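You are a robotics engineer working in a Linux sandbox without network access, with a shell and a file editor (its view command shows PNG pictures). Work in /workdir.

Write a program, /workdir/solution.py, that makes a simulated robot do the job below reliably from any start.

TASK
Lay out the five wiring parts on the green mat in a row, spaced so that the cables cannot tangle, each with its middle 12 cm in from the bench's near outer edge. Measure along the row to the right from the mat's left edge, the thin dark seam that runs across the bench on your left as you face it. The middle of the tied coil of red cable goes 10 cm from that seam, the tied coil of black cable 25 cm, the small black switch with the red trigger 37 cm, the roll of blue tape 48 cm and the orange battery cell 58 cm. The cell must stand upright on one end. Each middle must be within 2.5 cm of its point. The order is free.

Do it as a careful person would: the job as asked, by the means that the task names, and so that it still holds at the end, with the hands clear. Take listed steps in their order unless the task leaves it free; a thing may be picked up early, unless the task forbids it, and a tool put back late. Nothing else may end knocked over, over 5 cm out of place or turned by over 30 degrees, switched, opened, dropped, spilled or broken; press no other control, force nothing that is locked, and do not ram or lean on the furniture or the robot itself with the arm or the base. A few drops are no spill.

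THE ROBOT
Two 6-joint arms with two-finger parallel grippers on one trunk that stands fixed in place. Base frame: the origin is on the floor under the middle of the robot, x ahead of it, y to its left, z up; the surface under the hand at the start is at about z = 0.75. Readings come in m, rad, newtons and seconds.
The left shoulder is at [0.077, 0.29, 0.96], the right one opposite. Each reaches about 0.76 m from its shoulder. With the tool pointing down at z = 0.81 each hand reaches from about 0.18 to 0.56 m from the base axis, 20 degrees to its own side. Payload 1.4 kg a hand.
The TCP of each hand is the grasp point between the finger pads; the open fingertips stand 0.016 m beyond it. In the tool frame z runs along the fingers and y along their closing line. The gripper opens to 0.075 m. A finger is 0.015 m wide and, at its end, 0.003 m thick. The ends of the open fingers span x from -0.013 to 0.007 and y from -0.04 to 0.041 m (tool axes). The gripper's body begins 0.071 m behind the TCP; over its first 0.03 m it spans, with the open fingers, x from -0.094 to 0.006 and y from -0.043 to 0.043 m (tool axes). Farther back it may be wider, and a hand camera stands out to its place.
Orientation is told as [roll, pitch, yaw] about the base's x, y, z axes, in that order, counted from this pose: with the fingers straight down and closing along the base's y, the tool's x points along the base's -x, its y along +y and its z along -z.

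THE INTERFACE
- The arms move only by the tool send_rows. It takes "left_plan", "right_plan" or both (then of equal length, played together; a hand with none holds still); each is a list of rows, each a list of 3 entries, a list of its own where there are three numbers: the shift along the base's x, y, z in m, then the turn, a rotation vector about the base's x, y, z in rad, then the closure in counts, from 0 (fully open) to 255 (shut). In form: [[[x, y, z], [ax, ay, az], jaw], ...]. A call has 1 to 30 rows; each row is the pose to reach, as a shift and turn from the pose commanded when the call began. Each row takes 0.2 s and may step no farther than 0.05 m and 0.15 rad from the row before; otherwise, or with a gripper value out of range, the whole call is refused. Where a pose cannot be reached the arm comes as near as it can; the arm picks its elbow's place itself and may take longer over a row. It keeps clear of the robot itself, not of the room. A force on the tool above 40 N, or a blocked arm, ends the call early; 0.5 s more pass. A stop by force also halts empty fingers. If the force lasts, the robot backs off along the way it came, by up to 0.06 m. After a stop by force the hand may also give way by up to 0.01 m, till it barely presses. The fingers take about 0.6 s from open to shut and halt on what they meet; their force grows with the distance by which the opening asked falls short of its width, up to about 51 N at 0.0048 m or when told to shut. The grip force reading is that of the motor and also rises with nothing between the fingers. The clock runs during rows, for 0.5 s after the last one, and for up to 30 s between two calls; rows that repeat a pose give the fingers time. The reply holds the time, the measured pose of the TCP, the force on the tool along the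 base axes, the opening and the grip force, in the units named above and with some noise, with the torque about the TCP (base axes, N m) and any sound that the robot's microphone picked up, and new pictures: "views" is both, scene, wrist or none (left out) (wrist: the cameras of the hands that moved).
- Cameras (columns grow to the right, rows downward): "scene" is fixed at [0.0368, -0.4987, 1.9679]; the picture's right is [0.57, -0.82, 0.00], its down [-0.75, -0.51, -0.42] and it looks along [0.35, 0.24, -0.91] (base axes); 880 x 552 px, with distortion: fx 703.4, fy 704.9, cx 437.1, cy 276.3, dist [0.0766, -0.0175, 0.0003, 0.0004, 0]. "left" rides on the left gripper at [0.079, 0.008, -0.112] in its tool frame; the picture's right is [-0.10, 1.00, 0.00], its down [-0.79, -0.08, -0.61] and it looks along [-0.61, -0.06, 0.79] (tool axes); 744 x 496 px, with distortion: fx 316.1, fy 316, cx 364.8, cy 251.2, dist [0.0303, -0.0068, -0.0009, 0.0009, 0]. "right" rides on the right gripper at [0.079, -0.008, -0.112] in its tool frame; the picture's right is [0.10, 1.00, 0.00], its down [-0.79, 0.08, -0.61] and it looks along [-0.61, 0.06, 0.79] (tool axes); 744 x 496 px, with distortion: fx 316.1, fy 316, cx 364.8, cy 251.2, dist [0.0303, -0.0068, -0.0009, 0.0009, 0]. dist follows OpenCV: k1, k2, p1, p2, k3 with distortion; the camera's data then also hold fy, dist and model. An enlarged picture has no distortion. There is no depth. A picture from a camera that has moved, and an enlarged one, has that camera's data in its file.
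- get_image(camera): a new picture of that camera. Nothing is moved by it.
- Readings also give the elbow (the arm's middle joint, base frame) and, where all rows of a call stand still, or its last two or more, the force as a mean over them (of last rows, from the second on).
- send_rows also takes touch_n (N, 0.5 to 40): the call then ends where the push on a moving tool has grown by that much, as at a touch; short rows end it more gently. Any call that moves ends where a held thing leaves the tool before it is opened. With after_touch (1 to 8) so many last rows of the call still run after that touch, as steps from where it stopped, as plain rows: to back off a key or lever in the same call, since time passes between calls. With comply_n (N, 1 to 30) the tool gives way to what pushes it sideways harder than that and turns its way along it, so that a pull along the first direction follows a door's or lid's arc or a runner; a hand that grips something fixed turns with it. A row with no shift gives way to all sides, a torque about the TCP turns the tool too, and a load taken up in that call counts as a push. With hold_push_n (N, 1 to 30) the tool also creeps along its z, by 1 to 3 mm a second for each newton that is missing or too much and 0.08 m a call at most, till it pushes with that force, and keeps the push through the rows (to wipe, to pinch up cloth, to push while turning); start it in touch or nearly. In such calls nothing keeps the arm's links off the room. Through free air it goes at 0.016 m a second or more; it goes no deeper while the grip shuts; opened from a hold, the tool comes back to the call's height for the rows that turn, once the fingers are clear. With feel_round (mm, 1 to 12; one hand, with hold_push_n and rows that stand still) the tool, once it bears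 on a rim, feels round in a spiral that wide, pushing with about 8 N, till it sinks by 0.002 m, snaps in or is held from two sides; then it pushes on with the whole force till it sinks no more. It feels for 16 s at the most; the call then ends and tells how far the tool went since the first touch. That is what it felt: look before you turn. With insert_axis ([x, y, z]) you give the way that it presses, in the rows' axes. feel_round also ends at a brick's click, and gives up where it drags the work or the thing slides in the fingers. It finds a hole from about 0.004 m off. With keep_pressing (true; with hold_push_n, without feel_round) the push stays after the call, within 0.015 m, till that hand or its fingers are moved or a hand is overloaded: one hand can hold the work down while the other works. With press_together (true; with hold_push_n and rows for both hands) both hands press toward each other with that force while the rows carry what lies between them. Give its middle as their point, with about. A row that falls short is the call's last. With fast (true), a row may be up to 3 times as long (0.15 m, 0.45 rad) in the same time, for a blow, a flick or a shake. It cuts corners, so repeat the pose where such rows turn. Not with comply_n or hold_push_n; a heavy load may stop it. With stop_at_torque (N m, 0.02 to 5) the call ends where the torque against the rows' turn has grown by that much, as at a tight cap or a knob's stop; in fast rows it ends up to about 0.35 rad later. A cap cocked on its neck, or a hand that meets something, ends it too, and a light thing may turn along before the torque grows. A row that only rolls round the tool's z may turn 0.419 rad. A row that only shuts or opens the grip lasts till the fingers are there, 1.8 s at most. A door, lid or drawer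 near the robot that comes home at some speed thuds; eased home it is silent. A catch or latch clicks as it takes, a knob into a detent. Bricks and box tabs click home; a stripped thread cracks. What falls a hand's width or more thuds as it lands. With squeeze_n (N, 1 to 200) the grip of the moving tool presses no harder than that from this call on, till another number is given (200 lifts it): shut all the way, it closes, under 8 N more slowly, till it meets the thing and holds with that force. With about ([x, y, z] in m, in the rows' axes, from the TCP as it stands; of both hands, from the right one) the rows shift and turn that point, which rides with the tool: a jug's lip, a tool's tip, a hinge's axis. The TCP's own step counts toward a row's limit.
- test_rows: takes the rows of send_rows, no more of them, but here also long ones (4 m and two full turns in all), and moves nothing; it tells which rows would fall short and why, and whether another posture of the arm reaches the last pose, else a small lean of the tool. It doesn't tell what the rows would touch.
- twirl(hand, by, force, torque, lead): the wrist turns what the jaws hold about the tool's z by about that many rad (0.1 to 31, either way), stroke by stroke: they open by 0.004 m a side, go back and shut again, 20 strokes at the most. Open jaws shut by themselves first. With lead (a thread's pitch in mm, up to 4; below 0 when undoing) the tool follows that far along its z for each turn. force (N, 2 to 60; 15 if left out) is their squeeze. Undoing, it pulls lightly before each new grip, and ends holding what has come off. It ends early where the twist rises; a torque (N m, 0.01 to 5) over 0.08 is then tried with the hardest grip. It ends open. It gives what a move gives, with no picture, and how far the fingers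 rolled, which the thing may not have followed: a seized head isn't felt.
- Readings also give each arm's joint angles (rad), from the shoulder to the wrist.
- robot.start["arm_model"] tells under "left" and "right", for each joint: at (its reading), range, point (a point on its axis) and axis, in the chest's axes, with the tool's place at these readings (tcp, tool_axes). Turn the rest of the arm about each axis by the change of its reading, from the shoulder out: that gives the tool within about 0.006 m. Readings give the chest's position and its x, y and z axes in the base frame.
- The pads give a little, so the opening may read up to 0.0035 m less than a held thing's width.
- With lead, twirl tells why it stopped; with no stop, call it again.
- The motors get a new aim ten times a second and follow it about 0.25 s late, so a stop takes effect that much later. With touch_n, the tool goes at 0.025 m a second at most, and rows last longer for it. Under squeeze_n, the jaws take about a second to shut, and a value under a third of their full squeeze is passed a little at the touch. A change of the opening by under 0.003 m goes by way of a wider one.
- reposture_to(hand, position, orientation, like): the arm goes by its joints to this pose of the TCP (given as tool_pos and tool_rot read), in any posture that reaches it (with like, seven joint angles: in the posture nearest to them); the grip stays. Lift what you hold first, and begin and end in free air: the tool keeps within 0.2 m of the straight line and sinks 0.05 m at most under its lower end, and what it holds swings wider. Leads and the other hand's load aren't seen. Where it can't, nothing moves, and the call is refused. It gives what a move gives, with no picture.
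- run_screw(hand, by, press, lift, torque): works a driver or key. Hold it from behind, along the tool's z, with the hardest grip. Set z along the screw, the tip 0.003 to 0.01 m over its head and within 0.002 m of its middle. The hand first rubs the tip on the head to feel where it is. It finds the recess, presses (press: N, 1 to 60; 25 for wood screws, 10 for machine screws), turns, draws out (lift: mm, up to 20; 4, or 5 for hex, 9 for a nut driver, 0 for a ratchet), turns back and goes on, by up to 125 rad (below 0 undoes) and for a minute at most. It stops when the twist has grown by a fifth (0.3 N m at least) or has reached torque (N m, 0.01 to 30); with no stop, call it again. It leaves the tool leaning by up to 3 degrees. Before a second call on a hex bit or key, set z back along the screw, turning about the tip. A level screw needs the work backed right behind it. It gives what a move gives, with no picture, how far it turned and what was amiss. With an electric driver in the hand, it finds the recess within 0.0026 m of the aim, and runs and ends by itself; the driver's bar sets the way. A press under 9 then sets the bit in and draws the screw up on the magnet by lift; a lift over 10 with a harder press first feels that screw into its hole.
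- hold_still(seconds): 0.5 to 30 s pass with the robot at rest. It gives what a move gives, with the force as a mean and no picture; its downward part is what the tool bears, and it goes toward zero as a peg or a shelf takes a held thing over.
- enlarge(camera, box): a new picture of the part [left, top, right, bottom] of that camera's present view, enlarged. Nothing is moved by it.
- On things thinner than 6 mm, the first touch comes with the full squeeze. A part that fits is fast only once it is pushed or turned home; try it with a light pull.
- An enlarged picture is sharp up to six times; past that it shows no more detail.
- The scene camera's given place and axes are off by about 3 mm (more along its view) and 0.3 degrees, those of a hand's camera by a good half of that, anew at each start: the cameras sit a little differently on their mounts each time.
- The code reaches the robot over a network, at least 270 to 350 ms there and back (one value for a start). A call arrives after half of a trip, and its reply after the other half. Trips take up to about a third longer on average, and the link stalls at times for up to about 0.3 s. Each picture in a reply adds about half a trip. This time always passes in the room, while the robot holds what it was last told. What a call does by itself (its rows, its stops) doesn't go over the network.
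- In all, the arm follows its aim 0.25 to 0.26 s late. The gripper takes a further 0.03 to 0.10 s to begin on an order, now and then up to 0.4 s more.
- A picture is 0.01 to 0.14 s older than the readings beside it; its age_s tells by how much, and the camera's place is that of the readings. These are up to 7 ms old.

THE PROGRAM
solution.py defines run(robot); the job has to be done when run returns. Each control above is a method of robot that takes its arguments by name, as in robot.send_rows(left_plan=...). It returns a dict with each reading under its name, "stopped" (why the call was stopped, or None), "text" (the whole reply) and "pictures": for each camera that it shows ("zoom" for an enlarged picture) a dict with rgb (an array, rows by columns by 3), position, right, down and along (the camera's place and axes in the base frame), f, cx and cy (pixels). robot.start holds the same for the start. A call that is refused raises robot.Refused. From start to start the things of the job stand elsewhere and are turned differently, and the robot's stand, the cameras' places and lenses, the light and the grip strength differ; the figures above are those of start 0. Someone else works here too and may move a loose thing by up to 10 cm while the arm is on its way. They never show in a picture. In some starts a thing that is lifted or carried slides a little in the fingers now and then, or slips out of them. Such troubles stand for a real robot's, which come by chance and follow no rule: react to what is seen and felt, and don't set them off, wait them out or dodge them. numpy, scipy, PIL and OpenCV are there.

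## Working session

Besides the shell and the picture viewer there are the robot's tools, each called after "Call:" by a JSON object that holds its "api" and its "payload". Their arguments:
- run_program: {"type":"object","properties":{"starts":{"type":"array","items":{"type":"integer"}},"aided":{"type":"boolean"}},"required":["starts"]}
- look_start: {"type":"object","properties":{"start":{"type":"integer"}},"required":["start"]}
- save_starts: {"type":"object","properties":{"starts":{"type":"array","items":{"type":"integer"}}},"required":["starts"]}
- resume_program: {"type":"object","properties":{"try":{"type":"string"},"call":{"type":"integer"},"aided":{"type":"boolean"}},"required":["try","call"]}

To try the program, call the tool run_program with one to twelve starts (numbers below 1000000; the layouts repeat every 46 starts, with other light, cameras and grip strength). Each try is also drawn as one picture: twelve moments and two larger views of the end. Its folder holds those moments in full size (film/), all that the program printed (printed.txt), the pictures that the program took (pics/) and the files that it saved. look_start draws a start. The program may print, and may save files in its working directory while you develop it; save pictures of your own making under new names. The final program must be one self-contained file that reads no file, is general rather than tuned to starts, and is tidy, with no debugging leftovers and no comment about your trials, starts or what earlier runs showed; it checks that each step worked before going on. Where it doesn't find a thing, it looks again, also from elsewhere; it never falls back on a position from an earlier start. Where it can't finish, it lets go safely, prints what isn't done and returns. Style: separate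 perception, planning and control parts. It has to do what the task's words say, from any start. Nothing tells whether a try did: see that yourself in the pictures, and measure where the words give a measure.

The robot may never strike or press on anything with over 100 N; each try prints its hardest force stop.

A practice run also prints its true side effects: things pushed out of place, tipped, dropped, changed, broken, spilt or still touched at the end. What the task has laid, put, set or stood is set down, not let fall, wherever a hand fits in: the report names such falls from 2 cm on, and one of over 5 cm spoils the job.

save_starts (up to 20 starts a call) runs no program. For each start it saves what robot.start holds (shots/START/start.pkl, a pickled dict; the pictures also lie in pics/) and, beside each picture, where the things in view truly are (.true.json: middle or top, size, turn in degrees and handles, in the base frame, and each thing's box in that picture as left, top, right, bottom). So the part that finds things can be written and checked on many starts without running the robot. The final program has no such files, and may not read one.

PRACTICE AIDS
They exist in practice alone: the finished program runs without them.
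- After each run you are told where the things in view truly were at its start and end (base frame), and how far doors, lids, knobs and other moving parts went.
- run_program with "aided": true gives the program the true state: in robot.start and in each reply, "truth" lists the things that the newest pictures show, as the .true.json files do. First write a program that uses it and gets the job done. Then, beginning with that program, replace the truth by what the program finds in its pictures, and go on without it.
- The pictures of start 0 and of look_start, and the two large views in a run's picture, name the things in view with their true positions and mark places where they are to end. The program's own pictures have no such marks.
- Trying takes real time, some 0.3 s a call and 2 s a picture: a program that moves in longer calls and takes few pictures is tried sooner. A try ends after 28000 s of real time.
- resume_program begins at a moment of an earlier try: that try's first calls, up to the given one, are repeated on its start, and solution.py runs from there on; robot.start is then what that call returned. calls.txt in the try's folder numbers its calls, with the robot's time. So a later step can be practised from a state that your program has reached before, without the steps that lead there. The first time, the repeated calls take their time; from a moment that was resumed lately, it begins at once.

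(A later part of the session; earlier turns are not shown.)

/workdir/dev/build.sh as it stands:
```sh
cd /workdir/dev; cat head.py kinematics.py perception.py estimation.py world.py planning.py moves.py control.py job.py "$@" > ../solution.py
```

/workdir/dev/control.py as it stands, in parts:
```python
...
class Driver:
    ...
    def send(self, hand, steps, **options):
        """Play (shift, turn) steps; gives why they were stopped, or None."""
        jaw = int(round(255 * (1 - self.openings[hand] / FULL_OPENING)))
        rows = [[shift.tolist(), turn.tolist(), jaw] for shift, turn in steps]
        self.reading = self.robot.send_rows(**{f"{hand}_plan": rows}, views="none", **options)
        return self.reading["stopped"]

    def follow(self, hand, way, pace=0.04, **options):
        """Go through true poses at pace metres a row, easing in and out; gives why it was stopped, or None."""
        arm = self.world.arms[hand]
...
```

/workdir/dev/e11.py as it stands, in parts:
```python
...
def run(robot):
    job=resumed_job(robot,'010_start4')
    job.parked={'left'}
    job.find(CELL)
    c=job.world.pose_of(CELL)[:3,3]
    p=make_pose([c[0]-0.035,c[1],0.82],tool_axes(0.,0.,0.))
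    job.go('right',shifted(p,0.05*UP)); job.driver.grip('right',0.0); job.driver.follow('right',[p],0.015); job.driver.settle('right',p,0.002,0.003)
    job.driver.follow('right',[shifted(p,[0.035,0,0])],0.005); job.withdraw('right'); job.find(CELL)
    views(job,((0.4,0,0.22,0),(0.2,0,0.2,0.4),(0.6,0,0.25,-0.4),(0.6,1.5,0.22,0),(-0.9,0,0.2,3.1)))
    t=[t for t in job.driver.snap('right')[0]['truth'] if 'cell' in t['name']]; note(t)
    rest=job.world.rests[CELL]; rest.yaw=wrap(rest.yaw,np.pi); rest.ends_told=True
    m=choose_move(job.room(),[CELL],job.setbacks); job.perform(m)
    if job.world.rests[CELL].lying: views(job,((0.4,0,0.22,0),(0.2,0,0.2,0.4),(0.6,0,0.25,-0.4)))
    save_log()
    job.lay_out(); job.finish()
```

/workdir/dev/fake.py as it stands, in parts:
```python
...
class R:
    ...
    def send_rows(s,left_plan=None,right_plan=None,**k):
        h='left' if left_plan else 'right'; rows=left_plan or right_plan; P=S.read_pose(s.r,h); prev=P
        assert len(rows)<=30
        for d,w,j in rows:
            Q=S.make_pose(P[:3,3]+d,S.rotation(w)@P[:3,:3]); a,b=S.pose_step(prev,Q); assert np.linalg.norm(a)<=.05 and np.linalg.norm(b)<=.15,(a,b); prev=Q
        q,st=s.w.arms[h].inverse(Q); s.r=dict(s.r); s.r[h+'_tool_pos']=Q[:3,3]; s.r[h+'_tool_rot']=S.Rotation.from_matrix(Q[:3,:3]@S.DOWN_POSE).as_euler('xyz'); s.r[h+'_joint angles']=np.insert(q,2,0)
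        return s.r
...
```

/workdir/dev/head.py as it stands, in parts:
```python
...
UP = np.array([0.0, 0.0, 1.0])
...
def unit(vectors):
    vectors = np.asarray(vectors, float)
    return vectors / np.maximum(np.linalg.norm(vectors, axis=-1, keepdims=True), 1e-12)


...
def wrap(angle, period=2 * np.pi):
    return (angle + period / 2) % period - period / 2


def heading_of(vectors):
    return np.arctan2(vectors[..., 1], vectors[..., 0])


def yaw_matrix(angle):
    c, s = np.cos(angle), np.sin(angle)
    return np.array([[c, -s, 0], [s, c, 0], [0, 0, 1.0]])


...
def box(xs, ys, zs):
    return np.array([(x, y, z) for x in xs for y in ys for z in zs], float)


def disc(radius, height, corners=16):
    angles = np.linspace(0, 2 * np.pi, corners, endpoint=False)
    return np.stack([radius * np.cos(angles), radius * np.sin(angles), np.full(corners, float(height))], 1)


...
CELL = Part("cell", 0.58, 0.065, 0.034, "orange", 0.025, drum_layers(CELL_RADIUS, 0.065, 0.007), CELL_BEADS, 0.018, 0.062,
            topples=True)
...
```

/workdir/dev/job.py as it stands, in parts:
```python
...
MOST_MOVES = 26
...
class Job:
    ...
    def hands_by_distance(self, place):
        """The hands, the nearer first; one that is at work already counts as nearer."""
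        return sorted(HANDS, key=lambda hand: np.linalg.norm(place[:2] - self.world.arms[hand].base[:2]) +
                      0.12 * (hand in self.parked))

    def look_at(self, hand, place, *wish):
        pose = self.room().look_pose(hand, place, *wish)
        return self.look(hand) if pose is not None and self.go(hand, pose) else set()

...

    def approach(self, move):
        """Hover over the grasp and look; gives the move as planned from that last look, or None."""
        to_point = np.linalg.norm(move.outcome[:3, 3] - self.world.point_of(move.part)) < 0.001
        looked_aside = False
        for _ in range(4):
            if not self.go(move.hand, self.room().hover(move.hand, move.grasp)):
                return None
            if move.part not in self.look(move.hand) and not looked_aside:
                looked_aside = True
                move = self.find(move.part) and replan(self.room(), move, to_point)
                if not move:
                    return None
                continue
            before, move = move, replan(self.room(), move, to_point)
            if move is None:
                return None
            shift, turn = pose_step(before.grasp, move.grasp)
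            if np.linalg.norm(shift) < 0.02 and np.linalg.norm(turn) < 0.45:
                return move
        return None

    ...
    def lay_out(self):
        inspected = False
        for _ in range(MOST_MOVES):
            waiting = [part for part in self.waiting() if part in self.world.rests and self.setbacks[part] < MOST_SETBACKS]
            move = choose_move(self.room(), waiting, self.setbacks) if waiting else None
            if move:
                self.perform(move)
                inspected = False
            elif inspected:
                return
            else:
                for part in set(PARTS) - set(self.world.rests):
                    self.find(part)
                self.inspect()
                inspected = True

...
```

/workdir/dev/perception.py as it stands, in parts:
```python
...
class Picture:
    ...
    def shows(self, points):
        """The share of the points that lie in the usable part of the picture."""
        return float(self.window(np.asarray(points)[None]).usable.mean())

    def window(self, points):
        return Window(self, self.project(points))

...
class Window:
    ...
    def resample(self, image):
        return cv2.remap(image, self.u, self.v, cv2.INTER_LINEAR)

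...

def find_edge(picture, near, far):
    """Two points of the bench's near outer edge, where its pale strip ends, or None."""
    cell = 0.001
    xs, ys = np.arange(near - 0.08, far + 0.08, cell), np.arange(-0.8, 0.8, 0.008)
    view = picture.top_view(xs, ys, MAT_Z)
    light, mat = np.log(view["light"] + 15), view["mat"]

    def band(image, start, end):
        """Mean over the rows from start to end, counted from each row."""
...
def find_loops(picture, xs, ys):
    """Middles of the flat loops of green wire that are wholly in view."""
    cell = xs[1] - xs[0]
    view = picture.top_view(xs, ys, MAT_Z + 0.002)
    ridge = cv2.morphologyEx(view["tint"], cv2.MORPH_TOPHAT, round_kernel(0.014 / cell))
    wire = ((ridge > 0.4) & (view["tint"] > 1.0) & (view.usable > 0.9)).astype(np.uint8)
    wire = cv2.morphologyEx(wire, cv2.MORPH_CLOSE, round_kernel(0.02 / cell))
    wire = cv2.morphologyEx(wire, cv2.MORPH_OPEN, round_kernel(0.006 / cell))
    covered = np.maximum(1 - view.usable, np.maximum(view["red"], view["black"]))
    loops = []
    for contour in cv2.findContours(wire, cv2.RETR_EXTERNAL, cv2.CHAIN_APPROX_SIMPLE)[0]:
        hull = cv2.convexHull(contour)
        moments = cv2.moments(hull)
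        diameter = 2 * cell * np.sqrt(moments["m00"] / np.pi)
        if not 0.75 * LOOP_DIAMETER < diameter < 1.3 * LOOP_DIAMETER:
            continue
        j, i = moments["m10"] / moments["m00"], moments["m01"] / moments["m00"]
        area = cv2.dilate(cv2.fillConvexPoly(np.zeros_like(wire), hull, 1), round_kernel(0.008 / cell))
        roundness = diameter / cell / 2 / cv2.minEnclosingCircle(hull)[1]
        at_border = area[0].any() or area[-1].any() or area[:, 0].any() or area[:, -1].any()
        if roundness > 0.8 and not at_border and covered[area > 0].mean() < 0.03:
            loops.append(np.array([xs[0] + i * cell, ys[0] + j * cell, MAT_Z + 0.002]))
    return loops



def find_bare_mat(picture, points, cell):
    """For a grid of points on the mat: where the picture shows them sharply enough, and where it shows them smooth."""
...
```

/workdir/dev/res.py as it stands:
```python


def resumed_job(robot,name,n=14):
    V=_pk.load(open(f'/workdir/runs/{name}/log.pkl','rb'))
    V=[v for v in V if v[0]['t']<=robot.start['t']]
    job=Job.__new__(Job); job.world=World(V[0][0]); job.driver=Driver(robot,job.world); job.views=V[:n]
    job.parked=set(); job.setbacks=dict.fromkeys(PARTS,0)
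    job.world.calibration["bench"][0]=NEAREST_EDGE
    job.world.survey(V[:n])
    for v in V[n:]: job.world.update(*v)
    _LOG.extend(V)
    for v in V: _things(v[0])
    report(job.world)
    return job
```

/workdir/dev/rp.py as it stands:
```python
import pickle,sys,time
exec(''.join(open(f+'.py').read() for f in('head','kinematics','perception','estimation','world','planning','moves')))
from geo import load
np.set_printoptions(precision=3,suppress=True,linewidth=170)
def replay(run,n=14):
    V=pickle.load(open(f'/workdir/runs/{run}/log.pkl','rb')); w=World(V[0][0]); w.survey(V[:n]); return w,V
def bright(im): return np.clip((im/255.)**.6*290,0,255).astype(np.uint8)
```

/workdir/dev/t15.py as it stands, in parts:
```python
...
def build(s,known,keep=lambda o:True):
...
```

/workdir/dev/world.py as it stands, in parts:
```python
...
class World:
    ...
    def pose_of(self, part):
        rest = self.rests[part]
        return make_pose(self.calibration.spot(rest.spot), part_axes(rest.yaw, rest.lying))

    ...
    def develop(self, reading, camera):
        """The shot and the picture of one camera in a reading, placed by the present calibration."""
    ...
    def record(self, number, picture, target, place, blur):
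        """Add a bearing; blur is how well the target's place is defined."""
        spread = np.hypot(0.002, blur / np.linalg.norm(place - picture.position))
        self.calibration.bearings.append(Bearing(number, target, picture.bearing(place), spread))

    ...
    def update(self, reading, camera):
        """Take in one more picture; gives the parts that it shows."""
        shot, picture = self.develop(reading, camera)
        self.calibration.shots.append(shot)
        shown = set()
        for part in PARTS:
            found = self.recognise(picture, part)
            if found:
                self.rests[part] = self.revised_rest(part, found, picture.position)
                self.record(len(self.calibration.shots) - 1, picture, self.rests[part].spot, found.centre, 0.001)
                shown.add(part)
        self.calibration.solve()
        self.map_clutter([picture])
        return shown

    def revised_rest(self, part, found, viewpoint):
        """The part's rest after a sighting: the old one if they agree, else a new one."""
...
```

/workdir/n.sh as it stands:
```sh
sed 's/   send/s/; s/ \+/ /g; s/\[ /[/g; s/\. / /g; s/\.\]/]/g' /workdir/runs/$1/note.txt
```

```bash
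cd /workdir; sh n.sh 013_start4 | grep -v '^s' | cut -c1-200 | sed -n 7,70p; cd dev; cat > t23.py <<'E'
exec(open('rp.py').read())
import sys
w,V=replay(sys.argv[1])
outs=[]
for i in range(14,len(V)):
    rd,cam=V[i]
    if CELL in w.update(rd,cam) and w.rests[CELL].lying:
        sh,p=w.develop(rd,cam)
        pose=w.pose_of(CELL); c=pose[:3,3]; n=pose[:3,2]*np.sign(pose[:3,2]@(p.position-c)); e=c+n*0.0325
        facing=n@unit(p.position-e)
        if facing<0.15: continue
        g=np.linspace(-0.014,0.014,140); a,b=np.meshgrid(g,-g)
        win=p.window(e+a[...,None]*np.cross(UP,n)+b[...,None]*UP)
        im=bright(win.resample(p.rgb)).copy(); cv2.circle(im,(70,70),35,(0,255,255),1)
        cv2.putText(im,'%d %.2f %.2f'%(i,facing,np.linalg.norm(p.position-e)),(2,12),0,0.4,(255,255,0))
        outs.append(cv2.resize(im,(210,210)))
while len(outs)%6: outs.append(outs[0]*0)
cv2.imwrite('/tmp/cell.png',np.vstack([np.hstack(outs[i:i+6]) for i in range(0,len(outs),6)])[...,::-1])
E
python3 t23.py 013_start4 && echo ok
```

```text
 look left red[370 166]e[-3 3] #20
 look left red[370 167]e[-3 4] bla[685 115]e[-4 4] swi[376 -94]e[4 4] cel[373 -302]e[3 5] #21
FIND cell True
 look right bla[685 115]e[-4 4] swi[374 -93]e[2 5] cel[408 -300]Le[-1 1] #22
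FIND cell True
wish 1 0.15093117530766387 0.4 0 True
 look right swi[374 -93]e[2 5] cel[408 -300]Le[-1 1] #23
wish 1 0.15093117530766387 0.2 0 True
 look right red[370 167]e[-3 4] swi[373 -93]e[1 5] tap[639 -155]e[-2 3] cel[408 -300]Le[-1 1] #24
wish 1 0.15093117530766387 0.6 0 True
 look right bla[685 114]e[-4 3] tap[639 -155]e[-2 3] cel[408 -300]Le[-1 1] #25
wish 1 0.15093117530766387 0.6 1.5 True
 look right swi[373 -93]e[1 5] tap[639 -155]e[-2 3] cel[408 -300]Le[-1 1] #26
wish 1 0.15093117530766387 -0.9 0 True
 look right cel[407 -300]Le[-2 1] #27
wish -1 -2.9906614782821292 0.4 0 True
 look right cel[407 -300]Le[-2 1] #28
wish -1 -2.9906614782821292 0.2 0 True
 look right cel[407 -300]Le[-2 1] #29
wish -1 -2.9906614782821292 0.6 0 True
 look right bla[685 114]e[-4 3] swi[372 -93]e[0 5] cel[406 -300]Le[-3 1] #30
wish -1 -2.9906614782821292 0.6 1.5 True
 look right cel[406 -299]Le[-3 2] #31
wish -1 -2.9906614782821292 -0.9 0 True
 look right cel[406 -299]Le[-3 2] #32
[{'name': 'lithium cell', 'centre': [0.409, -0.301, 0.759], 'size': [0.018, 0.018, 0.065], 'yaw': -81.0, 'tilt': 90, 'foot_top_z': [0.747, 0.771]}]
CHOSE cell right open 0.062 cost 5.5 tilt 20 lift 15 grasp [0.418 -0.297 0.772] to [0.469 -0.293] 0.4s
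 look right swi[372 -93]e[0 5] cel[406 -299]Le[-3 2] #34
APPROACHED cell right open 0.062 cost 0.9 tilt 5 lift 15 grasp [0.416 -0.298 0.771] to [0.469 -0.293]
DESCEND True [-2.3 -0.3 -0.9]
CARRY True
 look right cel[474 -291]Le[-1 2] #35
PERFORMED cell miss inf
wish 1 1.562017057352863 0.4 0 True
 look right red[370 167]e[-3 4] tap[639 -155]e[-2 3] cel[474 -292]Le[-1 1] #36
wish 1 1.562017057352863 0.2 0 True
 look right bla[686 114]e[-3 3] swi[372 -93]e[0 5] tap[639 -155]e[-2 3] cel[474 -292]Le[-1 1] #37
wish 1 1.562017057352863 0.6 0 True
 look right bla[685 114]e[-4 3] swi[372 -93]e[0 5] cel[474 -292]Le[-1 1] #38
wish -1 -1.57957559623693 0.4 0 True
 look right cel[474 -291]Le[-1 2] #39
wish -1 -1.57957559623693 0.2 0 True
 look right cel[474 -291]Le[-1 2] #40
wish -1 -1.57957559623693 0.6 0 True
 look right cel[474 -291]Le[-1 2] #41
CHOSE tape right open 0.044 cost 1.6 tilt 30 lift 25 grasp [0.625 -0.19 0.771] to [0.369 -0.212] 0.3s
 look right tap[640 -155]e[-1 3] #42
APPROACHED tape right open 0.044 cost 1.6 tilt 30 lift 25 grasp [0.625 -0.19 0.771] to [0.369 -0.212]
DESCEND True [1.6 -0.6 2 ]
CARRY False
 look right tap[549 -179]e[-3 2] cel[474 -291]Le[-1 2] #43
PERFORMED tape miss 0.183
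CHOSE tape right open 0.044 cost 1.4 tilt 10 lift 25 grasp [0.514 -0.163 0.771] to [0.369 -0.212] 0.3s
 look right red[370 166]e[-3 3] swi[372 -93]e[0 5] tap[550 -179]e[-2 2] #44
APPROACHED tape right open 0.044 cost 1.4 tilt 10 lift 25 grasp [0.516 -0.163 0.771] to [0.369 -0.213]
DESCEND True [2.3 0.4 2.1]
CARRY True
 look right swi[372 -93]e[0 5] tap[373 -211]e[-2 2] cel[474 -291]Le[-1 2] #45
PERFORMED tape miss 0.005
CHOSE cell right open 0.062 cost 3.0 tilt 35 lift 45 grasp [0.473 -0.273 0.771] to [0.369 -0.313] 0.2s
 look right cel[474 -291]Le[-1 2] #46
APPROACHED cell right open 0.062 cost 3.1 tilt 35 lift 45 grasp [0.474 -0.273 0.771] to [0.369 -0.313]
DESCEND True [1.7 -1.1 -0.4]
CARRY True
ok
```

View /tmp/cell.png

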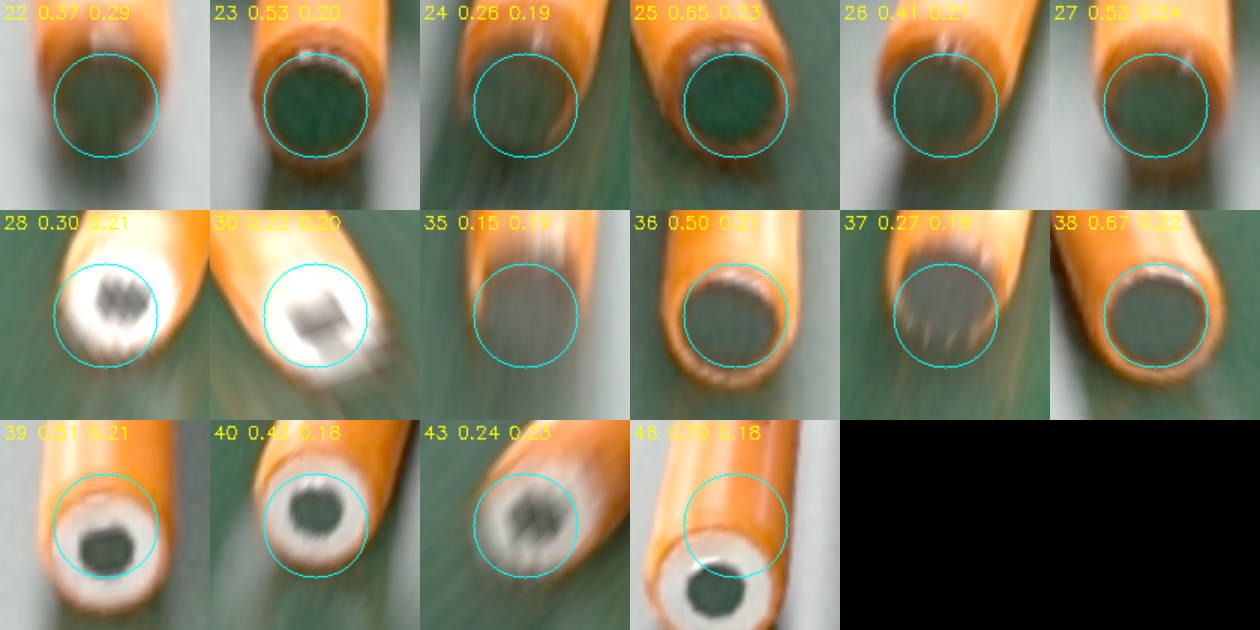

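```bash
cd /workdir; sh n.sh 013_start4 | grep -A12 'APPROACHED tape right open 0.044 cost 1.6' | cut -c1-220
```

```text
APPROACHED tape right open 0.044 cost 1.6 tilt 30 lift 25 grasp [0.625 -0.19 0.771] to [0.369 -0.212]
s r 9 d [76 -4 -39] err [0.5 0.8 0.6] deg 0.2 at [0.625 -0.189 0.805] F [-12.1, -3.0, 1.1] w 0.0447 0.0 
s r 6 d [0 -1 -34] err [1.3 -0.6 2.3] deg 0.4 at [0.626 -0.191 0.773] F [0.1, 1.0, 2.6] w 0.0447 0.1 touch_n 
DESCEND True [1.6 -0.6 2 ]
s r 2 d [0 0 0] err [0.1 0.4 -0.1] deg 0.2 at [0.626 -0.19 0.772] F [-1.0, 0.5, 1.9] w 0.0151 24.5 squeeze_n 
s r 4 d [-0 -0 25] err [-6.4 -1.8 -22 ] deg 1.8 at [0.62 -0.192 0.776] F [0.6, 0.0, -3.1] w 0.0148 23.9 
s r 3 d [6 2 21] err [-0.8 -0.9 0.3] deg 0.4 at [0.625 -0.191 0.797] F [5.1, 1.6, -3.2] w 0.0148 24.4 
s r 11 d [-268 -55 -1] err [94.2 16.9 8.8] deg 0.7 at [0.45 -0.23 0.806] F [-1.1, 0.0, -0.2] w 0.0 43.3 STOP 9 (right hand): the held thing left the tool; the commanded pose 
CARRY False
s r 2 d [0 0 0] err [0.3 0.3 0.2] deg 0.2 at [0.45 -0.229 0.806] F [-1.3, 0.2, -0.5] w 0.0441 0.0 
s r 6 d [-0 -0 61] err [-2.3 0.4 -7 ] deg 1.0 at [0.447 -0.229 0.86 ] F [0.8, -0.8, -4.2] w 0.0441 0.2 
s r 1 d [2 0 7] err [0.4 -0.7 1 ] deg 0.1 at [0.45 -0.23 0.867] F [0.8, 0.1, -2.9] w 0.0751 0.0 
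 look right tap[549 -179]e[-3 2] cel[474 -291]Le[-1 2] #43
```

```bash
cd /workdir/dev; cat > ed.py <<'E'
def sub(f,a,b):
    s=open(f).read(); assert s.count(a)==1,(f,a,s.count(a)); open(f,'w').write(s.replace(a,b))
def between(f,a,b,new):
    s=open(f).read(); i=s.index(a); j=s.index(b,i) if b else len(s); open(f,'w').write(s[:i]+new+s[j:])
E
python3 - <<'E'
from ed import *
sub('perception.py','''def find_edge(picture, near, far):''','''def find_cell_top(picture, centre, yaw):
    """The heading of a lying cell's top end, which alone has a white ring; None if neither end shows well."""
    axis = yaw_matrix(yaw)[:, 0]
    axis = axis * np.sign(axis @ (picture.position - centre))
    end = centre + axis * CELL.height / 2
    ray = picture.position - end
    if np.linalg.norm(ray) > 0.32 or axis @ unit(ray) < 0.3 or picture.shows(end + disc(0.012, 0)) < 0.95:
        return None
    middles = box(np.arange(-0.004, 0.0045, 0.001), np.arange(-0.012, 0.0125, 0.001), (0,))
    samples = middles[:, None] + np.vstack([disc(0.0055, 0, 8), disc(0.0015, 0, 4)])
    view = picture.window(end + samples @ np.stack([np.cross(UP, axis), UP, axis]))
    pale = view.resample(picture.rgb.min(-1).astype(np.float32))
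    contrast = (pale[:, :8].min(1) - pale[:, 8:].mean(1)) / (pale[:, :8].mean(1) + 10)
    return heading_of(axis if contrast.max() > 0.15 else -axis)


def find_edge(picture, near, far):''')
sub('perception.py','''    return loops



''','''    return loops


''')
sub('world.py','''                self.rests[part] = self.revised_rest(part, found, picture.position)
                self.record(len(self.calibration.shots) - 1, picture, self.rests[part].spot, found.centre, 0.001)
''','''                rest = self.rests[part] = self.revised_rest(part, found, picture.position)
                if found.lying and (top := find_cell_top(picture, found.centre, found.yaw)) is not None:
                    rest.yaw, rest.ends_told = top, True
                self.record(len(self.calibration.shots) - 1, picture, rest.spot, found.centre, 0.001)
''')
sub('job.py','''    def approach(self, move):''','''    def tell_cell_ends(self):
        """Look along a fallen cell till one of its ends shows, so that it can be stood the right way up."""
        for hand, tilt in ((0, 0.45), (0, 0.75), (1, 0.6)):
            rest = self.world.rests.get(CELL)
            if rest is None or not rest.lying or rest.ends_told:
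                return
            place = self.world.pose_of(CELL)[:3, 3]
            hand = self.hands_by_distance(place)[hand]
            self.look_at(hand, place, tilt, 0, wrap(rest.yaw - heading_of(place - self.world.arms[hand].base), np.pi), 0.22)

    def approach(self, move):''')
sub('job.py','''        for _ in range(MOST_MOVES):
''','''        for _ in range(MOST_MOVES):
            self.tell_cell_ends()
''')
E
cat > t25.py <<'E'
src=''.join(open(f+'.py').read() for f in('head','kinematics','perception','estimation','world','planning','moves'))
exec(open('rp.py').read())
exec(src.replace("    return heading_of(axis if contrast","    print('c %.2f f %.2f'%(contrast.max(),axis@unit(ray)),end=' ')\n    return heading_of(axis if contrast"))
for run in ('013_start4','010_start4'):
  w,V=replay(run)
  for i in range(14,len(V)):
    if CELL in w.update(*V[i]) and w.rests[CELL].lying: print(i,round(np.degrees(wrap(w.rests[CELL].yaw))),w.rests[CELL].ends_told)
E
python3 t25.py
```

```text
c 0.12 f 0.38 22 9 True
c 0.09 f 0.53 23 9 True
24 9 True
c 0.10 f 0.66 25 9 True
c 0.17 f 0.41 26 -171 True
c 0.16 f 0.52 27 -171 True
c 0.52 f 0.31 28 9 True
29 9 True
30 9 True
31 9 True
32 9 True
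33 9 True
34 9 True
35 90 False
c 0.05 f 0.49 36 91 True
37 91 True
c 0.08 f 0.67 38 90 True
c 0.65 f 0.50 39 91 True
c 0.64 f 0.42 40 91 True
41 90 True
43 91 True
45 97 True
c 0.69 f 0.67 46 91 True
```

```bash
cd /workdir/dev; python3 - <<'E'
from ed import *
sub('perception.py','contrast.max() > 0.15','contrast.max() > 0.33')
sub('control.py','''        self.reading = self.robot.send_rows(**{f"{hand}_plan": rows}, views="none", **options)
''','''        try:
            self.reading = self.robot.send_rows(**{f"{hand}_plan": rows}, views="none", **options)
        except self.robot.Refused as refusal:
            return f"refused: {refusal}"
''')
E
sh build.sh dbg.py; python3 -c "exec(open('../solution.py').read())"
```

```text
(no output)
```

Call:
{"api": "run_program", "payload": {"starts": [7,16,11,17,10,19], "aided": true}}

```text
start 7: the program ran to its end; ended at 342 s after 167 calls; force stops 0; side effects: hank tipped; picture: runs/014_start7/film.png
truly, at the start (base frame, m): trigger switch middle [0.368, -0.141, 0.759], turned 13.0 degrees; yellow line second back mat top [0.55, -0.266, 0.75], turned 90.0 degrees; lithium cell middle [0.364, -0.081, 0.782], turned -91.0 degrees; tied cable hank middle [0.511, 0.279, 0.765], turned 90.0 degrees; tied cable hank middle [0.746, 0.045, 0.765], turned 90.0 degrees; masking tape middle [0.587, -0.007, 0.76], turned 29.0 degrees; switch trigger middle [0.399, -0.13, 0.759], slid to -0.0 (shut 0.0, open 0.007)
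truly, at the end (base frame, m): trigger switch middle [0.42, -0.053, 0.759], turned 14.0 degrees; yellow line second back mat top [0.55, -0.266, 0.75], turned 90.0 degrees; lithium cell middle [0.42, -0.262, 0.782], turned -91.0 degrees; tied cable hank middle [0.423, 0.21, 0.765], turned 87.0 degrees; tied cable hank middle [0.687, 0.056, 0.783], turned 90.0 degrees; masking tape middle [0.418, -0.169, 0.76], turned 34.0 degrees; green harness wire middle [0.435, 0.505, 0.752]; green harness wire middle [0.561, 0.415, 0.752]
truly, parts that move: switch trigger slides from 0 (shut) to 7 (open) mm: -0 at the start, -0 to -0 on the way, -0 at the end
Not done: black coil.

start 16: the program ran to its end; ended at 320 s after 165 calls; force stops 1, the hardest at 40 N; side effects: none; picture: runs/014_start16/film.png
truly, at the start (base frame, m): trigger switch middle [0.528, -0.042, 0.759], turned 172.0 degrees; yellow line second back mat top [0.6, -0.216, 0.75], turned 90.0 degrees; lithium cell middle [0.585, 0.098, 0.782], turned 95.0 degrees; tied cable hank middle [0.589, 0.348, 0.765], turned 90.0 degrees; tied cable hank middle [0.758, 0.126, 0.765], turned 90.0 degrees; masking tape middle [0.702, -0.115, 0.76], turned -125.0 degrees; switch trigger middle [0.495, -0.04, 0.759], slid to -0.0 (shut 0.0, open 0.007)
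truly, at the end (base frame, m): trigger switch middle [0.468, -0.003, 0.759], turned 147.0 degrees; yellow line second back mat top [0.6, -0.216, 0.75], turned 90.0 degrees; lithium cell middle [0.466, -0.211, 0.782], turned 97.0 degrees; tied cable hank middle [0.477, 0.264, 0.765], turned 93.0 degrees; tied cable hank middle [0.759, 0.126, 0.765], turned 90.0 degrees; masking tape middle [0.474, -0.111, 0.76], turned -145.0 degrees; green harness wire middle [0.485, 0.555, 0.752]
truly, parts that move: switch trigger slides from 0 (shut) to 7 (open) mm: -0 at the start, -0 to -0 on the way, -0 at the end
Not done: black coil.

start 11: the program ran to its end; ended at 296 s after 152 calls; force stops 0; side effects: none; picture: runs/014_start11/film.png
truly, at the start (base frame, m): trigger switch middle [0.433, -0.412, 0.759], turned 153.0 degrees; yellow line second back mat top [0.55, -0.266, 0.75], turned 90.0 degrees; lithium cell middle [0.322, -0.079, 0.782], turned 115.0 degrees; tied cable hank middle [0.478, 0.165, 0.765], turned 90.0 degrees; tied cable hank middle [0.702, 0.0, 0.765], turned 90.0 degrees; masking tape middle [0.571, -0.324, 0.76], turned 92.0 degrees; switch trigger middle [0.402, -0.4, 0.759], slid to -0.0 (shut 0.0, open 0.007)
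truly, at the end (base frame, m): trigger switch middle [0.419, -0.058, 0.759], turned 164.0 degrees; yellow line second back mat top [0.55, -0.266, 0.75], turned 90.0 degrees; lithium cell middle [0.426, -0.264, 0.782], turned 115.0 degrees; tied cable hank middle [0.419, 0.208, 0.765], turned 76.0 degrees; tied cable hank middle [0.425, 0.06, 0.765], turned 138.0 degrees; masking tape middle [0.426, -0.166, 0.76], turned 96.0 degrees; green harness wire middle [0.435, 0.504, 0.752]
truly, parts that move: switch trigger slides from 0 (shut) to 7 (open) mm: -0 at the start, -0 to -0 on the way, -0 at the end
All five parts are at their points.

start 17: the program ran to its end; ended at 272 s after 146 calls; force stops 0; side effects: none; picture: runs/014_start17/film.png
truly, at the start (base frame, m): trigger switch middle [0.418, -0.426, 0.759], turned 163.0 degrees; yellow line second back mat top [0.6, -0.266, 0.75], turned 90.0 degrees; lithium cell middle [0.401, 0.039, 0.782], turned 163.0 degrees; tied cable hank middle [0.544, 0.168, 0.765], turned 90.0 degrees; tied cable hank middle [0.553, -0.081, 0.765], turned 90.0 degrees; masking tape middle [0.757, -0.215, 0.76], turned -72.0 degrees; switch trigger middle [0.386, -0.419, 0.759], slid to -0.0 (shut 0.0, open 0.007)
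truly, at the end (base frame, m): trigger switch middle [0.474, -0.058, 0.759], turned 180.0 degrees; yellow line second back mat top [0.6, -0.266, 0.75], turned 90.0 degrees; lithium cell middle [0.476, -0.265, 0.782], turned 168.0 degrees; tied cable hank middle [0.477, 0.213, 0.765], turned 104.0 degrees; tied cable hank middle [0.467, 0.065, 0.765], turned 47.0 degrees; masking tape middle [0.473, -0.167, 0.76], turned -57.0 degrees; green harness wire middle [0.485, 0.504, 0.752]
truly, parts that move: switch trigger slides from 0 (shut) to 7 (open) mm: -0 at the start, -0 to -0 on the way, -0 at the end
All five parts are at their points.

start 10: the program ran to its end; ended at 275 s after 140 calls; force stops 0; side effects: none; picture: runs/014_start10/film.png
truly, at the start (base frame, m): trigger switch middle [0.381, -0.227, 0.759], turned -169.0 degrees; yellow line second back mat top [0.55, -0.266, 0.75], turned 90.0 degrees; lithium cell middle [0.321, -0.231, 0.782], turned 41.0 degrees; tied cable hank middle [0.512, 0.145, 0.765], turned 90.0 degrees; tied cable hank middle [0.683, -0.054, 0.765], turned 90.0 degrees; masking tape middle [0.63, -0.248, 0.76], turned -37.0 degrees; switch trigger middle [0.349, -0.237, 0.759], slid to -0.0 (shut 0.0, open 0.007); controller board middle [0.69, 0.17, 0.795], turned 95.0 degrees; controller board middle [0.69, 0.17, 0.777], turned 92.0 degrees; controller board middle [0.69, 0.17, 0.759], turned 88.0 degrees; controller board middle [0.69, 0.254, 0.777], turned 87.0 degrees
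truly, at the end (base frame, m): trigger switch middle [0.423, -0.054, 0.759], turned 178.0 degrees; yellow line second back mat top [0.55, -0.266, 0.75], turned 90.0 degrees; lithium cell middle [0.426, -0.262, 0.782], turned 40.0 degrees; tied cable hank middle [0.426, 0.208, 0.765], turned 87.0 degrees; tied cable hank middle [0.426, 0.07, 0.765], turned 46.0 degrees; masking tape middle [0.422, -0.165, 0.76], turned -34.0 degrees; green harness wire middle [0.435, 0.504, 0.752]; green harness wire middle [0.561, 0.415, 0.752]
truly, parts that move: switch trigger slides from 0 (shut) to 7 (open) mm: -0 at the start, -0 to -0 on the way, -0 at the end
All five parts are at their points.

start 19: the program ran to its end; ended at 237 s after 126 calls; force stops 0; side effects: none; picture: runs/014_start19/film.png
truly, at the start (base frame, m): trigger switch middle [0.364, -0.203, 0.759], turned -120.0 degrees; yellow line second back mat top [0.5, -0.216, 0.75], turned 90.0 degrees; lithium cell middle [0.34, -0.062, 0.782], turned -175.0 degrees; tied cable hank middle [0.424, 0.218, 0.765], turned 90.0 degrees; tied cable hank middle [0.58, 0.055, 0.765], turned 90.0 degrees; masking tape middle [0.613, -0.158, 0.76], turned 85.0 degrees; switch trigger middle [0.35, -0.233, 0.759], slid to -0.0 (shut 0.0, open 0.007); controller board middle [0.64, 0.236, 0.795], turned 95.0 degrees; controller board middle [0.64, 0.236, 0.777], turned 92.0 degrees; controller board middle [0.64, 0.236, 0.759], turned 88.0 degrees; controller board middle [0.64, 0.32, 0.777], turned 87.0 degrees; controller board middle [0.7, 0.237, 0.794], turned 88.0 degrees; controller board middle [0.64, 0.323, 0.759], turned 93.0 degrees
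truly, at the end (base frame, m): trigger switch middle [0.373, -0.003, 0.759], turned -61.0 degrees; yellow line second back mat top [0.5, -0.216, 0.75], turned 90.0 degrees; lithium cell middle [0.372, -0.211, 0.782], turned -174.0 degrees; tied cable hank middle [0.373, 0.261, 0.765], turned 87.0 degrees; tied cable hank middle [0.37, 0.117, 0.765], turned 134.0 degrees; masking tape middle [0.371, -0.113, 0.76], turned 88.0 degrees; green harness wire middle [0.385, 0.554, 0.752]; green harness wire middle [0.511, 0.465, 0.752]; green harness wire middle [0.526, 0.619, 0.752]
truly, parts that move: switch trigger slides from 0 (shut) to 7 (open) mm: -0 at the start, -0 to -0 on the way, -0 at the end
All five parts are at their points.
```

```bash
cd /workdir; sh n.sh 014_start7 | awk '/CHOSE black/{f=1} f' | cut -c1-210 | head -70
```

```text
CHOSE black coil left open 0.000 cost 9.6 tilt 60 lift 0 grasp [0.735 0.048 0.772] to [0.543 0.013] 0.4s
s l 16 d [298 234 2] err [1.6 -1.6 14.1] deg 1.4 at [0.686 0.046 0.846] F [-10.3, 2.6, 1.9] w 0.0748 0.1 
 look left bla[741 46]e[-5 1] #22
APPROACHED black coil left open 0.000 cost 7.6 tilt 60 lift 0 grasp [0.736 0.048 0.772] to [0.544 0.013]
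s l 7 d [49 0 -41] err [0.1 -2.5 0.3] deg 0.2 at [0.736 0.046 0.805] F [-10.5, 3.5, 2.3] w 0.03 0.1 
s l 6 d [-0 2 -33] err [1.9 -1.5 11.2] deg 0.4 at [0.737 0.046 0.783] F [11.3, -3.5, -2.7] w 0.0 31.4 touch_n STOP 6 (left hand): F changed by as much as was asked; the commanded p
s l 1 d [-1 2 -12] err [0.7 -1.6 10.6] deg 0.4 at [0.736 0.045 0.782] F [-0.6, 0.8, 2.1] w 0.0 31.1 touch_n 
s l 1 d [-1 2 -10] err [1.7 -3.3 10.2] deg 0.8 at [0.738 0.045 0.782] F [4.6, -2.2, -2.7] w 0.0 31.2 touch_n STOP 1 (left hand): F changed by as much as was asked; the commanded p
DESCEND False [2 -2.9 10.2]
s l 5 d [-0 0 60] err [-5.2 3.1 -17.8] deg 3.0 at [0.732 0.048 0.824] F [9.2, -3.0, -3.6] w 0.0 30.0 
s l 3 d [5 -3 18] err [0.6 1.1 1.4] deg 0.3 at [0.738 0.046 0.844] F [-7.9, 2.0, -0.4] w 0.0 30.9 
s l 1 d [-0 -1 -2] err [0.9 0.7 3.4] deg 0.6 at [0.739 0.046 0.846] F [16.9, -4.7, -3.8] w 0.075 0.1 
 look left bla[741 46]e[-5 1] #23
PERFORMED black coil miss 0.320
CHOSE black coil left open 0.000 cost 9.8 tilt 60 lift 0 grasp [0.74 0.049 0.772] to [0.571 0.062] 0.5s
s l 22 d [-49 4 -15] err [0.9 -3.1 19.2] deg 0.9 at [0.691 0.046 0.851] F [-7.8, 3.4, 1.3] w 0.075 0.0 
 look left bla[743 55]e[-3 10] cel[422 -264]e[2 -2] #24
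APPROACHED black coil left open 0.000 cost 7.9 tilt 60 lift 0 grasp [0.743 0.059 0.772] to [0.574 0.069]
s l 7 d [52 13 -47] err [0.7 -1.3 -0.7] deg 0.4 at [0.744 0.057 0.804] F [-14.7, 4.5, 2.4] w 0.025 0.0 
s l 6 d [-1 1 -32] err [2.3 -1.8 8.5] deg 0.9 at [0.745 0.057 0.78 ] F [1.4, -0.9, 2.8] w 0.0 28.5 touch_n 
s l 1 d [-2 2 -8] err [4.1 -3.3 9.4] deg 1.9 at [0.747 0.056 0.781] F [-1.0, -0.2, 0.3] w 0.0 28.3 touch_n STOP 1 (left hand): F changed by as much as was asked; the commanded p
DESCEND False [3.8 -3.2 8.7]
s l 5 d [-0 0 60] err [-2.2 1.1 -11.6] deg 0.7 at [0.745 0.056 0.83 ] F [8.0, -3.6, -2.1] w 0.0 28.5 
s l 1 d [2 -1 11] err [-2.2 1.2 -6.7] deg 1.1 at [0.745 0.056 0.835] F [-5.1, 1.2, -1.7] w 0.0 27.9 
s l 1 d [2 -0 6] err [-0.8 -0.3 -1.7] deg 0.4 at [0.746 0.056 0.837] F [0.0, 0.1, -1.6] w 0.0746 0.1 
 look left bla[745 53]e[-1 8] #25
PERFORMED black coil miss 0.324
CHOSE black coil left open 0.000 cost 9.6 tilt 60 lift 0 grasp [0.739 0.055 0.772] to [0.548 0.018] 0.4s
s l 23 d [-56 -1 -6] err [2.9 -1.5 22.8] deg 1.5 at [0.693 0.054 0.854] F [-13.8, 3.4, 1.3] w 0.0746 0.1 
 look left bla[745 53]e[-1 8] #26
APPROACHED black coil left open 0.000 cost 8.0 tilt 60 lift 0 grasp [0.743 0.053 0.772] to [0.575 0.067]
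s l 7 d [50 0 -48] err [1.3 -2.6 1.1] deg 0.2 at [0.745 0.051 0.807] F [9.6, -2.8, -1.4] w 0.0196 0.1 
s l 6 d [-1 2 -35] err [-1.6 -0.5 16.6] deg 1.3 at [0.741 0.053 0.788] F [-7.8, 2.9, 1.2] w 0.0 38.5 touch_n STOP 4 (left hand): F changed by as much as was asked; the commanded p
DESCEND False [-1.7 -0.5 16 ]
s l 4 d [-0 0 33] err [0 1.6 -7.8] deg 0.3 at [0.741 0.054 0.813] F [-4.0, -0.2, -0.9] w 0.0 38.4 
s l 4 d [-49 -1 34] err [1 3.2 2.9] deg 0.5 at [0.693 0.056 0.851] F [12.8, -2.8, -3.5] w 0.075 0.1 
 look left bla[745 52]e[-1 7] #27
PERFORMED black coil miss 0.324
CHOSE black coil left open 0.000 cost 10.1 tilt 60 lift 0 grasp [0.74 0.054 0.772] to [0.614 0.099] 0.5s
s l 20 d [-4 -2 -19] err [-0 -4 17.2] deg 1.4 at [0.689 0.05 0.848] F [-11.2, 5.1, 2.4] w 0.075 0.0 
 look left bla[745 52]e[-1 7] #28
APPROACHED black coil left open 0.000 cost 8.2 tilt 60 lift 0 grasp [0.745 0.056 0.772] to [0.576 0.066]
s l 7 d [56 6 -43] err [2.1 -0.5 1.8] deg 0.3 at [0.747 0.055 0.807] F [7.3, -3.0, 0.7] w 0.0212 0.1 
s l 6 d [-2 0 -35] err [1.9 0.2 7.3] deg 0.7 at [0.747 0.055 0.779] F [0.8, -1.3, -0.3] w 0.0 6.0 touch_n STOP 6 (left hand): F changed by as much as was asked; the commanded p
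s l 1 d [-2 0 -7] err [1.3 -0.1 7.3] deg 0.3 at [0.746 0.055 0.779] F [0.4, -0.5, 0.4] w 0.0 6.4 touch_n 
s l 1 d [-1 0 -7] err [1.5 -0.3 6.9] deg 0.4 at [0.746 0.055 0.779] F [4.1, -2.1, 1.0] w 0.0 5.5 touch_n 
s l 1 d [-1 0 -7] err [2.4 -1.5 8.9] deg 0.9 at [0.747 0.054 0.78 ] F [-0.1, -0.3, 0.2] w 0.0 5.8 touch_n STOP 1 (left hand): F changed by as much as was asked; the commanded p
DESCEND False [2.2 -1.7 8 ]
s l 5 d [-0 0 60] err [-2.3 1.8 -14.6] deg 1.0 at [0.745 0.056 0.826] F [13.3, -5.4, -3.6] w 0.0 5.9 
s l 1 d [2 -2 14] err [-1.4 -0.2 -4.8] deg 0.8 at [0.746 0.054 0.834] F [-2.7, 1.1, -1.5] w 0.0 6.4 
s l 1 d [1 -0 6] err [1.2 0.4 4.4] deg 0.4 at [0.748 0.054 0.845] F [2.4, -0.6, -0.4] w 0.075 0.0 
 look left bla[745 51]e[-1 6] #29
PERFORMED black coil miss 0.324
CHOSE black coil left open 0.000 cost 9.7 tilt 60 lift 0 grasp [0.739 0.053 0.772] to [0.548 0.016] 0.4s
s l 23 d [-58 -1 -14] err [2.2 -2.3 20.7] deg 1.0 at [0.692 0.051 0.852] F [-10.0, 3.0, 1.5] w 0.075 0.1 
 look left bla[744 52]e[-2 7] #30
APPROACHED black coil left open 0.000 cost 7.9 tilt 60 lift 0 grasp [0.743 0.052 0.772] to [0.575 0.066]
s l 7 d [51 1 -46] err [-0.1 -1.5 -1.9] deg 0.5 at [0.743 0.051 0.803] F [5.1, -1.7, 1.6] w 0.0152 0.0 
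s l 5 d [0 1 -32] err [-2.6 -0.1 22.1] deg 1.3 at [0.74 0.052 0.794] F [4.6, -1.2, -1.5] w 0.0 28.9 touch_n STOP 2 (left hand): F changed by as much as was asked; the commanded p
DESCEND False [-2.5 -0.2 22.3]
s l 4 d [-0 0 33] err [-0.4 1.2 -3.6] deg 0.3 at [0.74 0.054 0.822] F [15.2, -5.1, -3.6] w 0.0 29.5 
s l 3 d [-24 -2 21] err [1.7 4.1 1.8] deg 0.3 at [0.717 0.056 0.845] F [10.1, -2.8, -1.6] w 0.075 0.1 
 look left bla[744 51]e[-2 6] #31
PERFORMED black coil miss 0.323
CHOSE black coil left open 0.000 cost 10.0 tilt 60 lift 0 grasp [0.739 0.053 0.772] to [0.613 0.099] 0.5s
s l 21 d [-28 -3 -13] err [-0.4 -6.8 18 ] deg 0.9 at [0.689 0.046 0.851] F [-12.5, 5.8, 1.0] w 0.075 0.1 
 look left bla[744 51]e[-2 6] #32
APPROACHED black coil left open 0.000 cost 8.2 tilt 60 lift 0 grasp [0.744 0.055 0.772] to [0.575 0.066]
s l 8 d [56 9 -46] err [0.7 1.5 -0.8] deg 0.8 at [0.745 0.056 0.803] F [-15.9, 5.5, 3.5] w 0.02 0.0 
s l 5 d [-0 -1 -31] err [1.4 -0.3 6.1] deg 0.5 at [0.746 0.055 0.778] F [3.6, -2.6, -0.6] w 0.0 28.4 touch_n STOP 5 (left hand): F changed by as much as was asked; the commanded p
```

```bash
cd /workdir; sh n.sh 014_start16 | awk '/CHOSE black/{f=1} f' | cut -c1-210 | head -50
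```

```text
CHOSE black coil left open 0.000 cost 10.8 tilt 60 lift 0 grasp [0.758 0.132 0.772] to [0.651 0.155] 0.3s
s r 17 d [-257 -426 168] err [0.4 1 -2.2] deg 0.5 at [0.201 -0.499 0.999] F [0.8, 0.1, -1.3] w 0.075 0.1 
s l 22 d [509 -364 -173] err [0.7 -0.2 9.7] deg 0.4 at [0.708 0.132 0.841] F [-8.2, 2.2, 2.3] w 0.0748 0.0 
 look left bla[758 128]e[0 2] #25
APPROACHED black coil left open 0.000 cost 8.9 tilt 60 lift 0 grasp [0.757 0.132 0.772] to [0.651 0.154]
s l 7 d [49 0 -36] err [-0.5 -2.3 0.5] deg 0.4 at [0.757 0.13 0.805] F [-8.7, 2.2, 2.1] w 0.0246 0.1 
s l 6 d [1 2 -33] err [2.1 -2 9.4] deg 0.7 at [0.76 0.13 0.781] F [5.3, -2.2, -1.8] w 0.0 39.0 touch_n STOP 6 (left hand): F changed by as much as was asked; the commanded p
s l 1 d [-2 2 -10] err [2.5 -1.9 9.2] deg 1.0 at [0.76 0.13 0.782] F [-0.8, -0.1, 1.5] w 0.0 38.9 touch_n 
s l 1 d [-3 2 -10] err [2.5 -1.4 9.8] deg 1.0 at [0.76 0.131 0.781] F [-4.0, 0.7, 2.9] w 0.0 39.1 touch_n 
s l 1 d [-2 1 -9] err [2.3 -1.4 8.8] deg 0.7 at [0.76 0.131 0.781] F [1.7, 0.2, 2.8] w 0.0 39.5 touch_n 
DESCEND False [2.4 -1.1 8.9]
s l 5 d [-0 0 60] err [-11.9 4.5 -38.7] deg 4.0 at [0.748 0.135 0.801] F [8.5, -2.6, -3.1] w 0.0 39.3 
s l 4 d [12 -4 40] err [-1.8 2 -5.5] deg 1.3 at [0.759 0.133 0.836] F [7.2, -2.3, -4.3] w 0.0 38.5 
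s l 1 d [1 -2 5] err [0.4 1 -1.8] deg 0.6 at [0.76 0.132 0.839] F [2.9, -1.3, -1.4] w 0.075 0.1 
 look left bla[759 129]e[1 3] #26
PERFORMED black coil miss 0.289
CHOSE black coil left open 0.000 cost 10.5 tilt 60 lift 0 grasp [0.753 0.13 0.772] to [0.652 0.155] 0.4s
s l 21 d [-57 -1 -10] err [2.4 -2.3 23.2] deg 1.5 at [0.706 0.128 0.856] F [-13.1, 3.3, 2.5] w 0.075 0.1 
 look left bla[758 129]e[0 3] #27
APPROACHED black coil left open 0.000 cost 8.8 tilt 60 lift 0 grasp [0.753 0.13 0.772] to [0.652 0.155]
s l 7 d [47 3 -51] err [1.3 -0.5 -0.6] deg 0.6 at [0.754 0.131 0.804] F [-3.1, 1.2, 0.1] w 0.0244 0.1 
s l 6 d [-1 -0 -32] err [4.1 0.9 12.2] deg 1.1 at [0.756 0.131 0.783] F [-0.3, 1.1, -0.7] w 0.0 32.3 touch_n STOP 6 (left hand): F changed by as much as was asked; the commanded p
s l 1 d [-4 -0 -11] err [4 -0.4 10.6] deg 1.6 at [0.757 0.129 0.783] F [2.9, -0.4, 1.7] w 0.0 31.8 touch_n 
s l 1 d [-4 1 -11] err [5.8 -1.1 14.3] deg 1.5 at [0.758 0.129 0.786] F [8.4, -1.5, -2.3] w 0.0 32.1 touch_n STOP 1 (left hand): F changed by as much as was asked; the commanded p
DESCEND False [5.3 -1.2 14.4]
s l 5 d [0 0 60] err [-3.7 1.1 -18.6] deg 2.4 at [0.755 0.131 0.828] F [-3.2, 0.7, -0.8] w 0.0 32.1 
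s l 3 d [3 -2 18] err [-0.7 1 -1.6] deg 0.5 at [0.758 0.129 0.845] F [1.9, -1.1, -1.4] w 0.0 31.8 
s l 1 d [0 -0 1] err [0.3 0.5 2.1] deg 0.2 at [0.758 0.13 0.847] F [5.8, -1.5, -2.7] w 0.075 0.1 
 look left bla[759 129]e[1 3] #28
PERFORMED black coil miss 0.289
CHOSE black coil left open 0.000 cost 10.8 tilt 60 lift 0 grasp [0.753 0.13 0.772] to [0.652 0.155] 0.4s
s l 4 d [-56 -1 -16] err [3.7 -3.3 26.4] deg 2.8 at [0.706 0.127 0.858] F [-8.4, 2.5, 2.6] w 0.075 0.0 
 look left bla[759 129]e[1 3] #29
APPROACHED black coil left open 0.000 cost 8.8 tilt 60 lift 0 grasp [0.753 0.13 0.772] to [0.652 0.155]
s l 7 d [47 3 -53] err [-0 0.4 -2 ] deg 0.7 at [0.753 0.13 0.803] F [-2.0, 0.5, 0.9] w 0.03 0.1 
s l 5 d [-0 0 -31] err [-3.3 0.4 20.5] deg 1.8 at [0.75 0.13 0.793] F [-9.8, 2.2, 0.5] w 0.0 33.2 touch_n STOP 2 (left hand): F changed by as much as was asked; the commanded p
DESCEND False [-3.2 0.2 20.9]
s l 5 d [0 -0 60] err [-0.9 0.8 -10.6] deg 0.5 at [0.749 0.132 0.842] F [0.6, -1.1, -2.5] w 0.0 33.0 
s l 1 d [1 -2 10] err [0.3 -0.1 1.4] deg 0.5 at [0.75 0.13 0.854] F [0.4, 0.3, -2.4] w 0.0 32.4 
s l 1 d [0 0 -1] err [-0.1 0.1 4.6] deg 0.3 at [0.75 0.13 0.856] F [-1.4, 0.6, -1.8] w 0.075 0.0 
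 look left bla[759 129]e[1 3] #30
PERFORMED black coil miss 0.289
CHOSE black coil left open 0.000 cost 10.8 tilt 60 lift 0 grasp [0.753 0.13 0.772] to [0.652 0.155] 0.4s
s l 4 d [-48 0 -25] err [4.9 -0.8 24.7] deg 2.5 at [0.708 0.129 0.858] F [-7.5, 1.6, 2.5] w 0.075 0.0 
 look left bla[759 129]e[1 3] #31
APPROACHED black coil left open 0.000 cost 8.7 tilt 60 lift 0 grasp [0.753 0.13 0.772] to [0.652 0.155]
s l 7 d [46 1 -53] err [-0.5 -1.7 -3.1] deg 0.1 at [0.752 0.129 0.801] F [6.5, -1.9, -1.8] w 0.0249 0.0 
s l 5 d [1 1 -29] err [-4.1 -1.4 20.2] deg 1.6 at [0.75 0.129 0.793] F [5.5, -1.2, -2.2] w 0.0 36.5 touch_n STOP 2 (left hand): F changed by as much as was asked; the commanded p
DESCEND False [-3.5 -1.2 21.5]
s l 5 d [0 -0 60] err [-2.9 1.8 -12 ] deg 1.5 at [0.746 0.131 0.839] F [-8.9, 0.8, -0.9] w 0.0 36.5 
```

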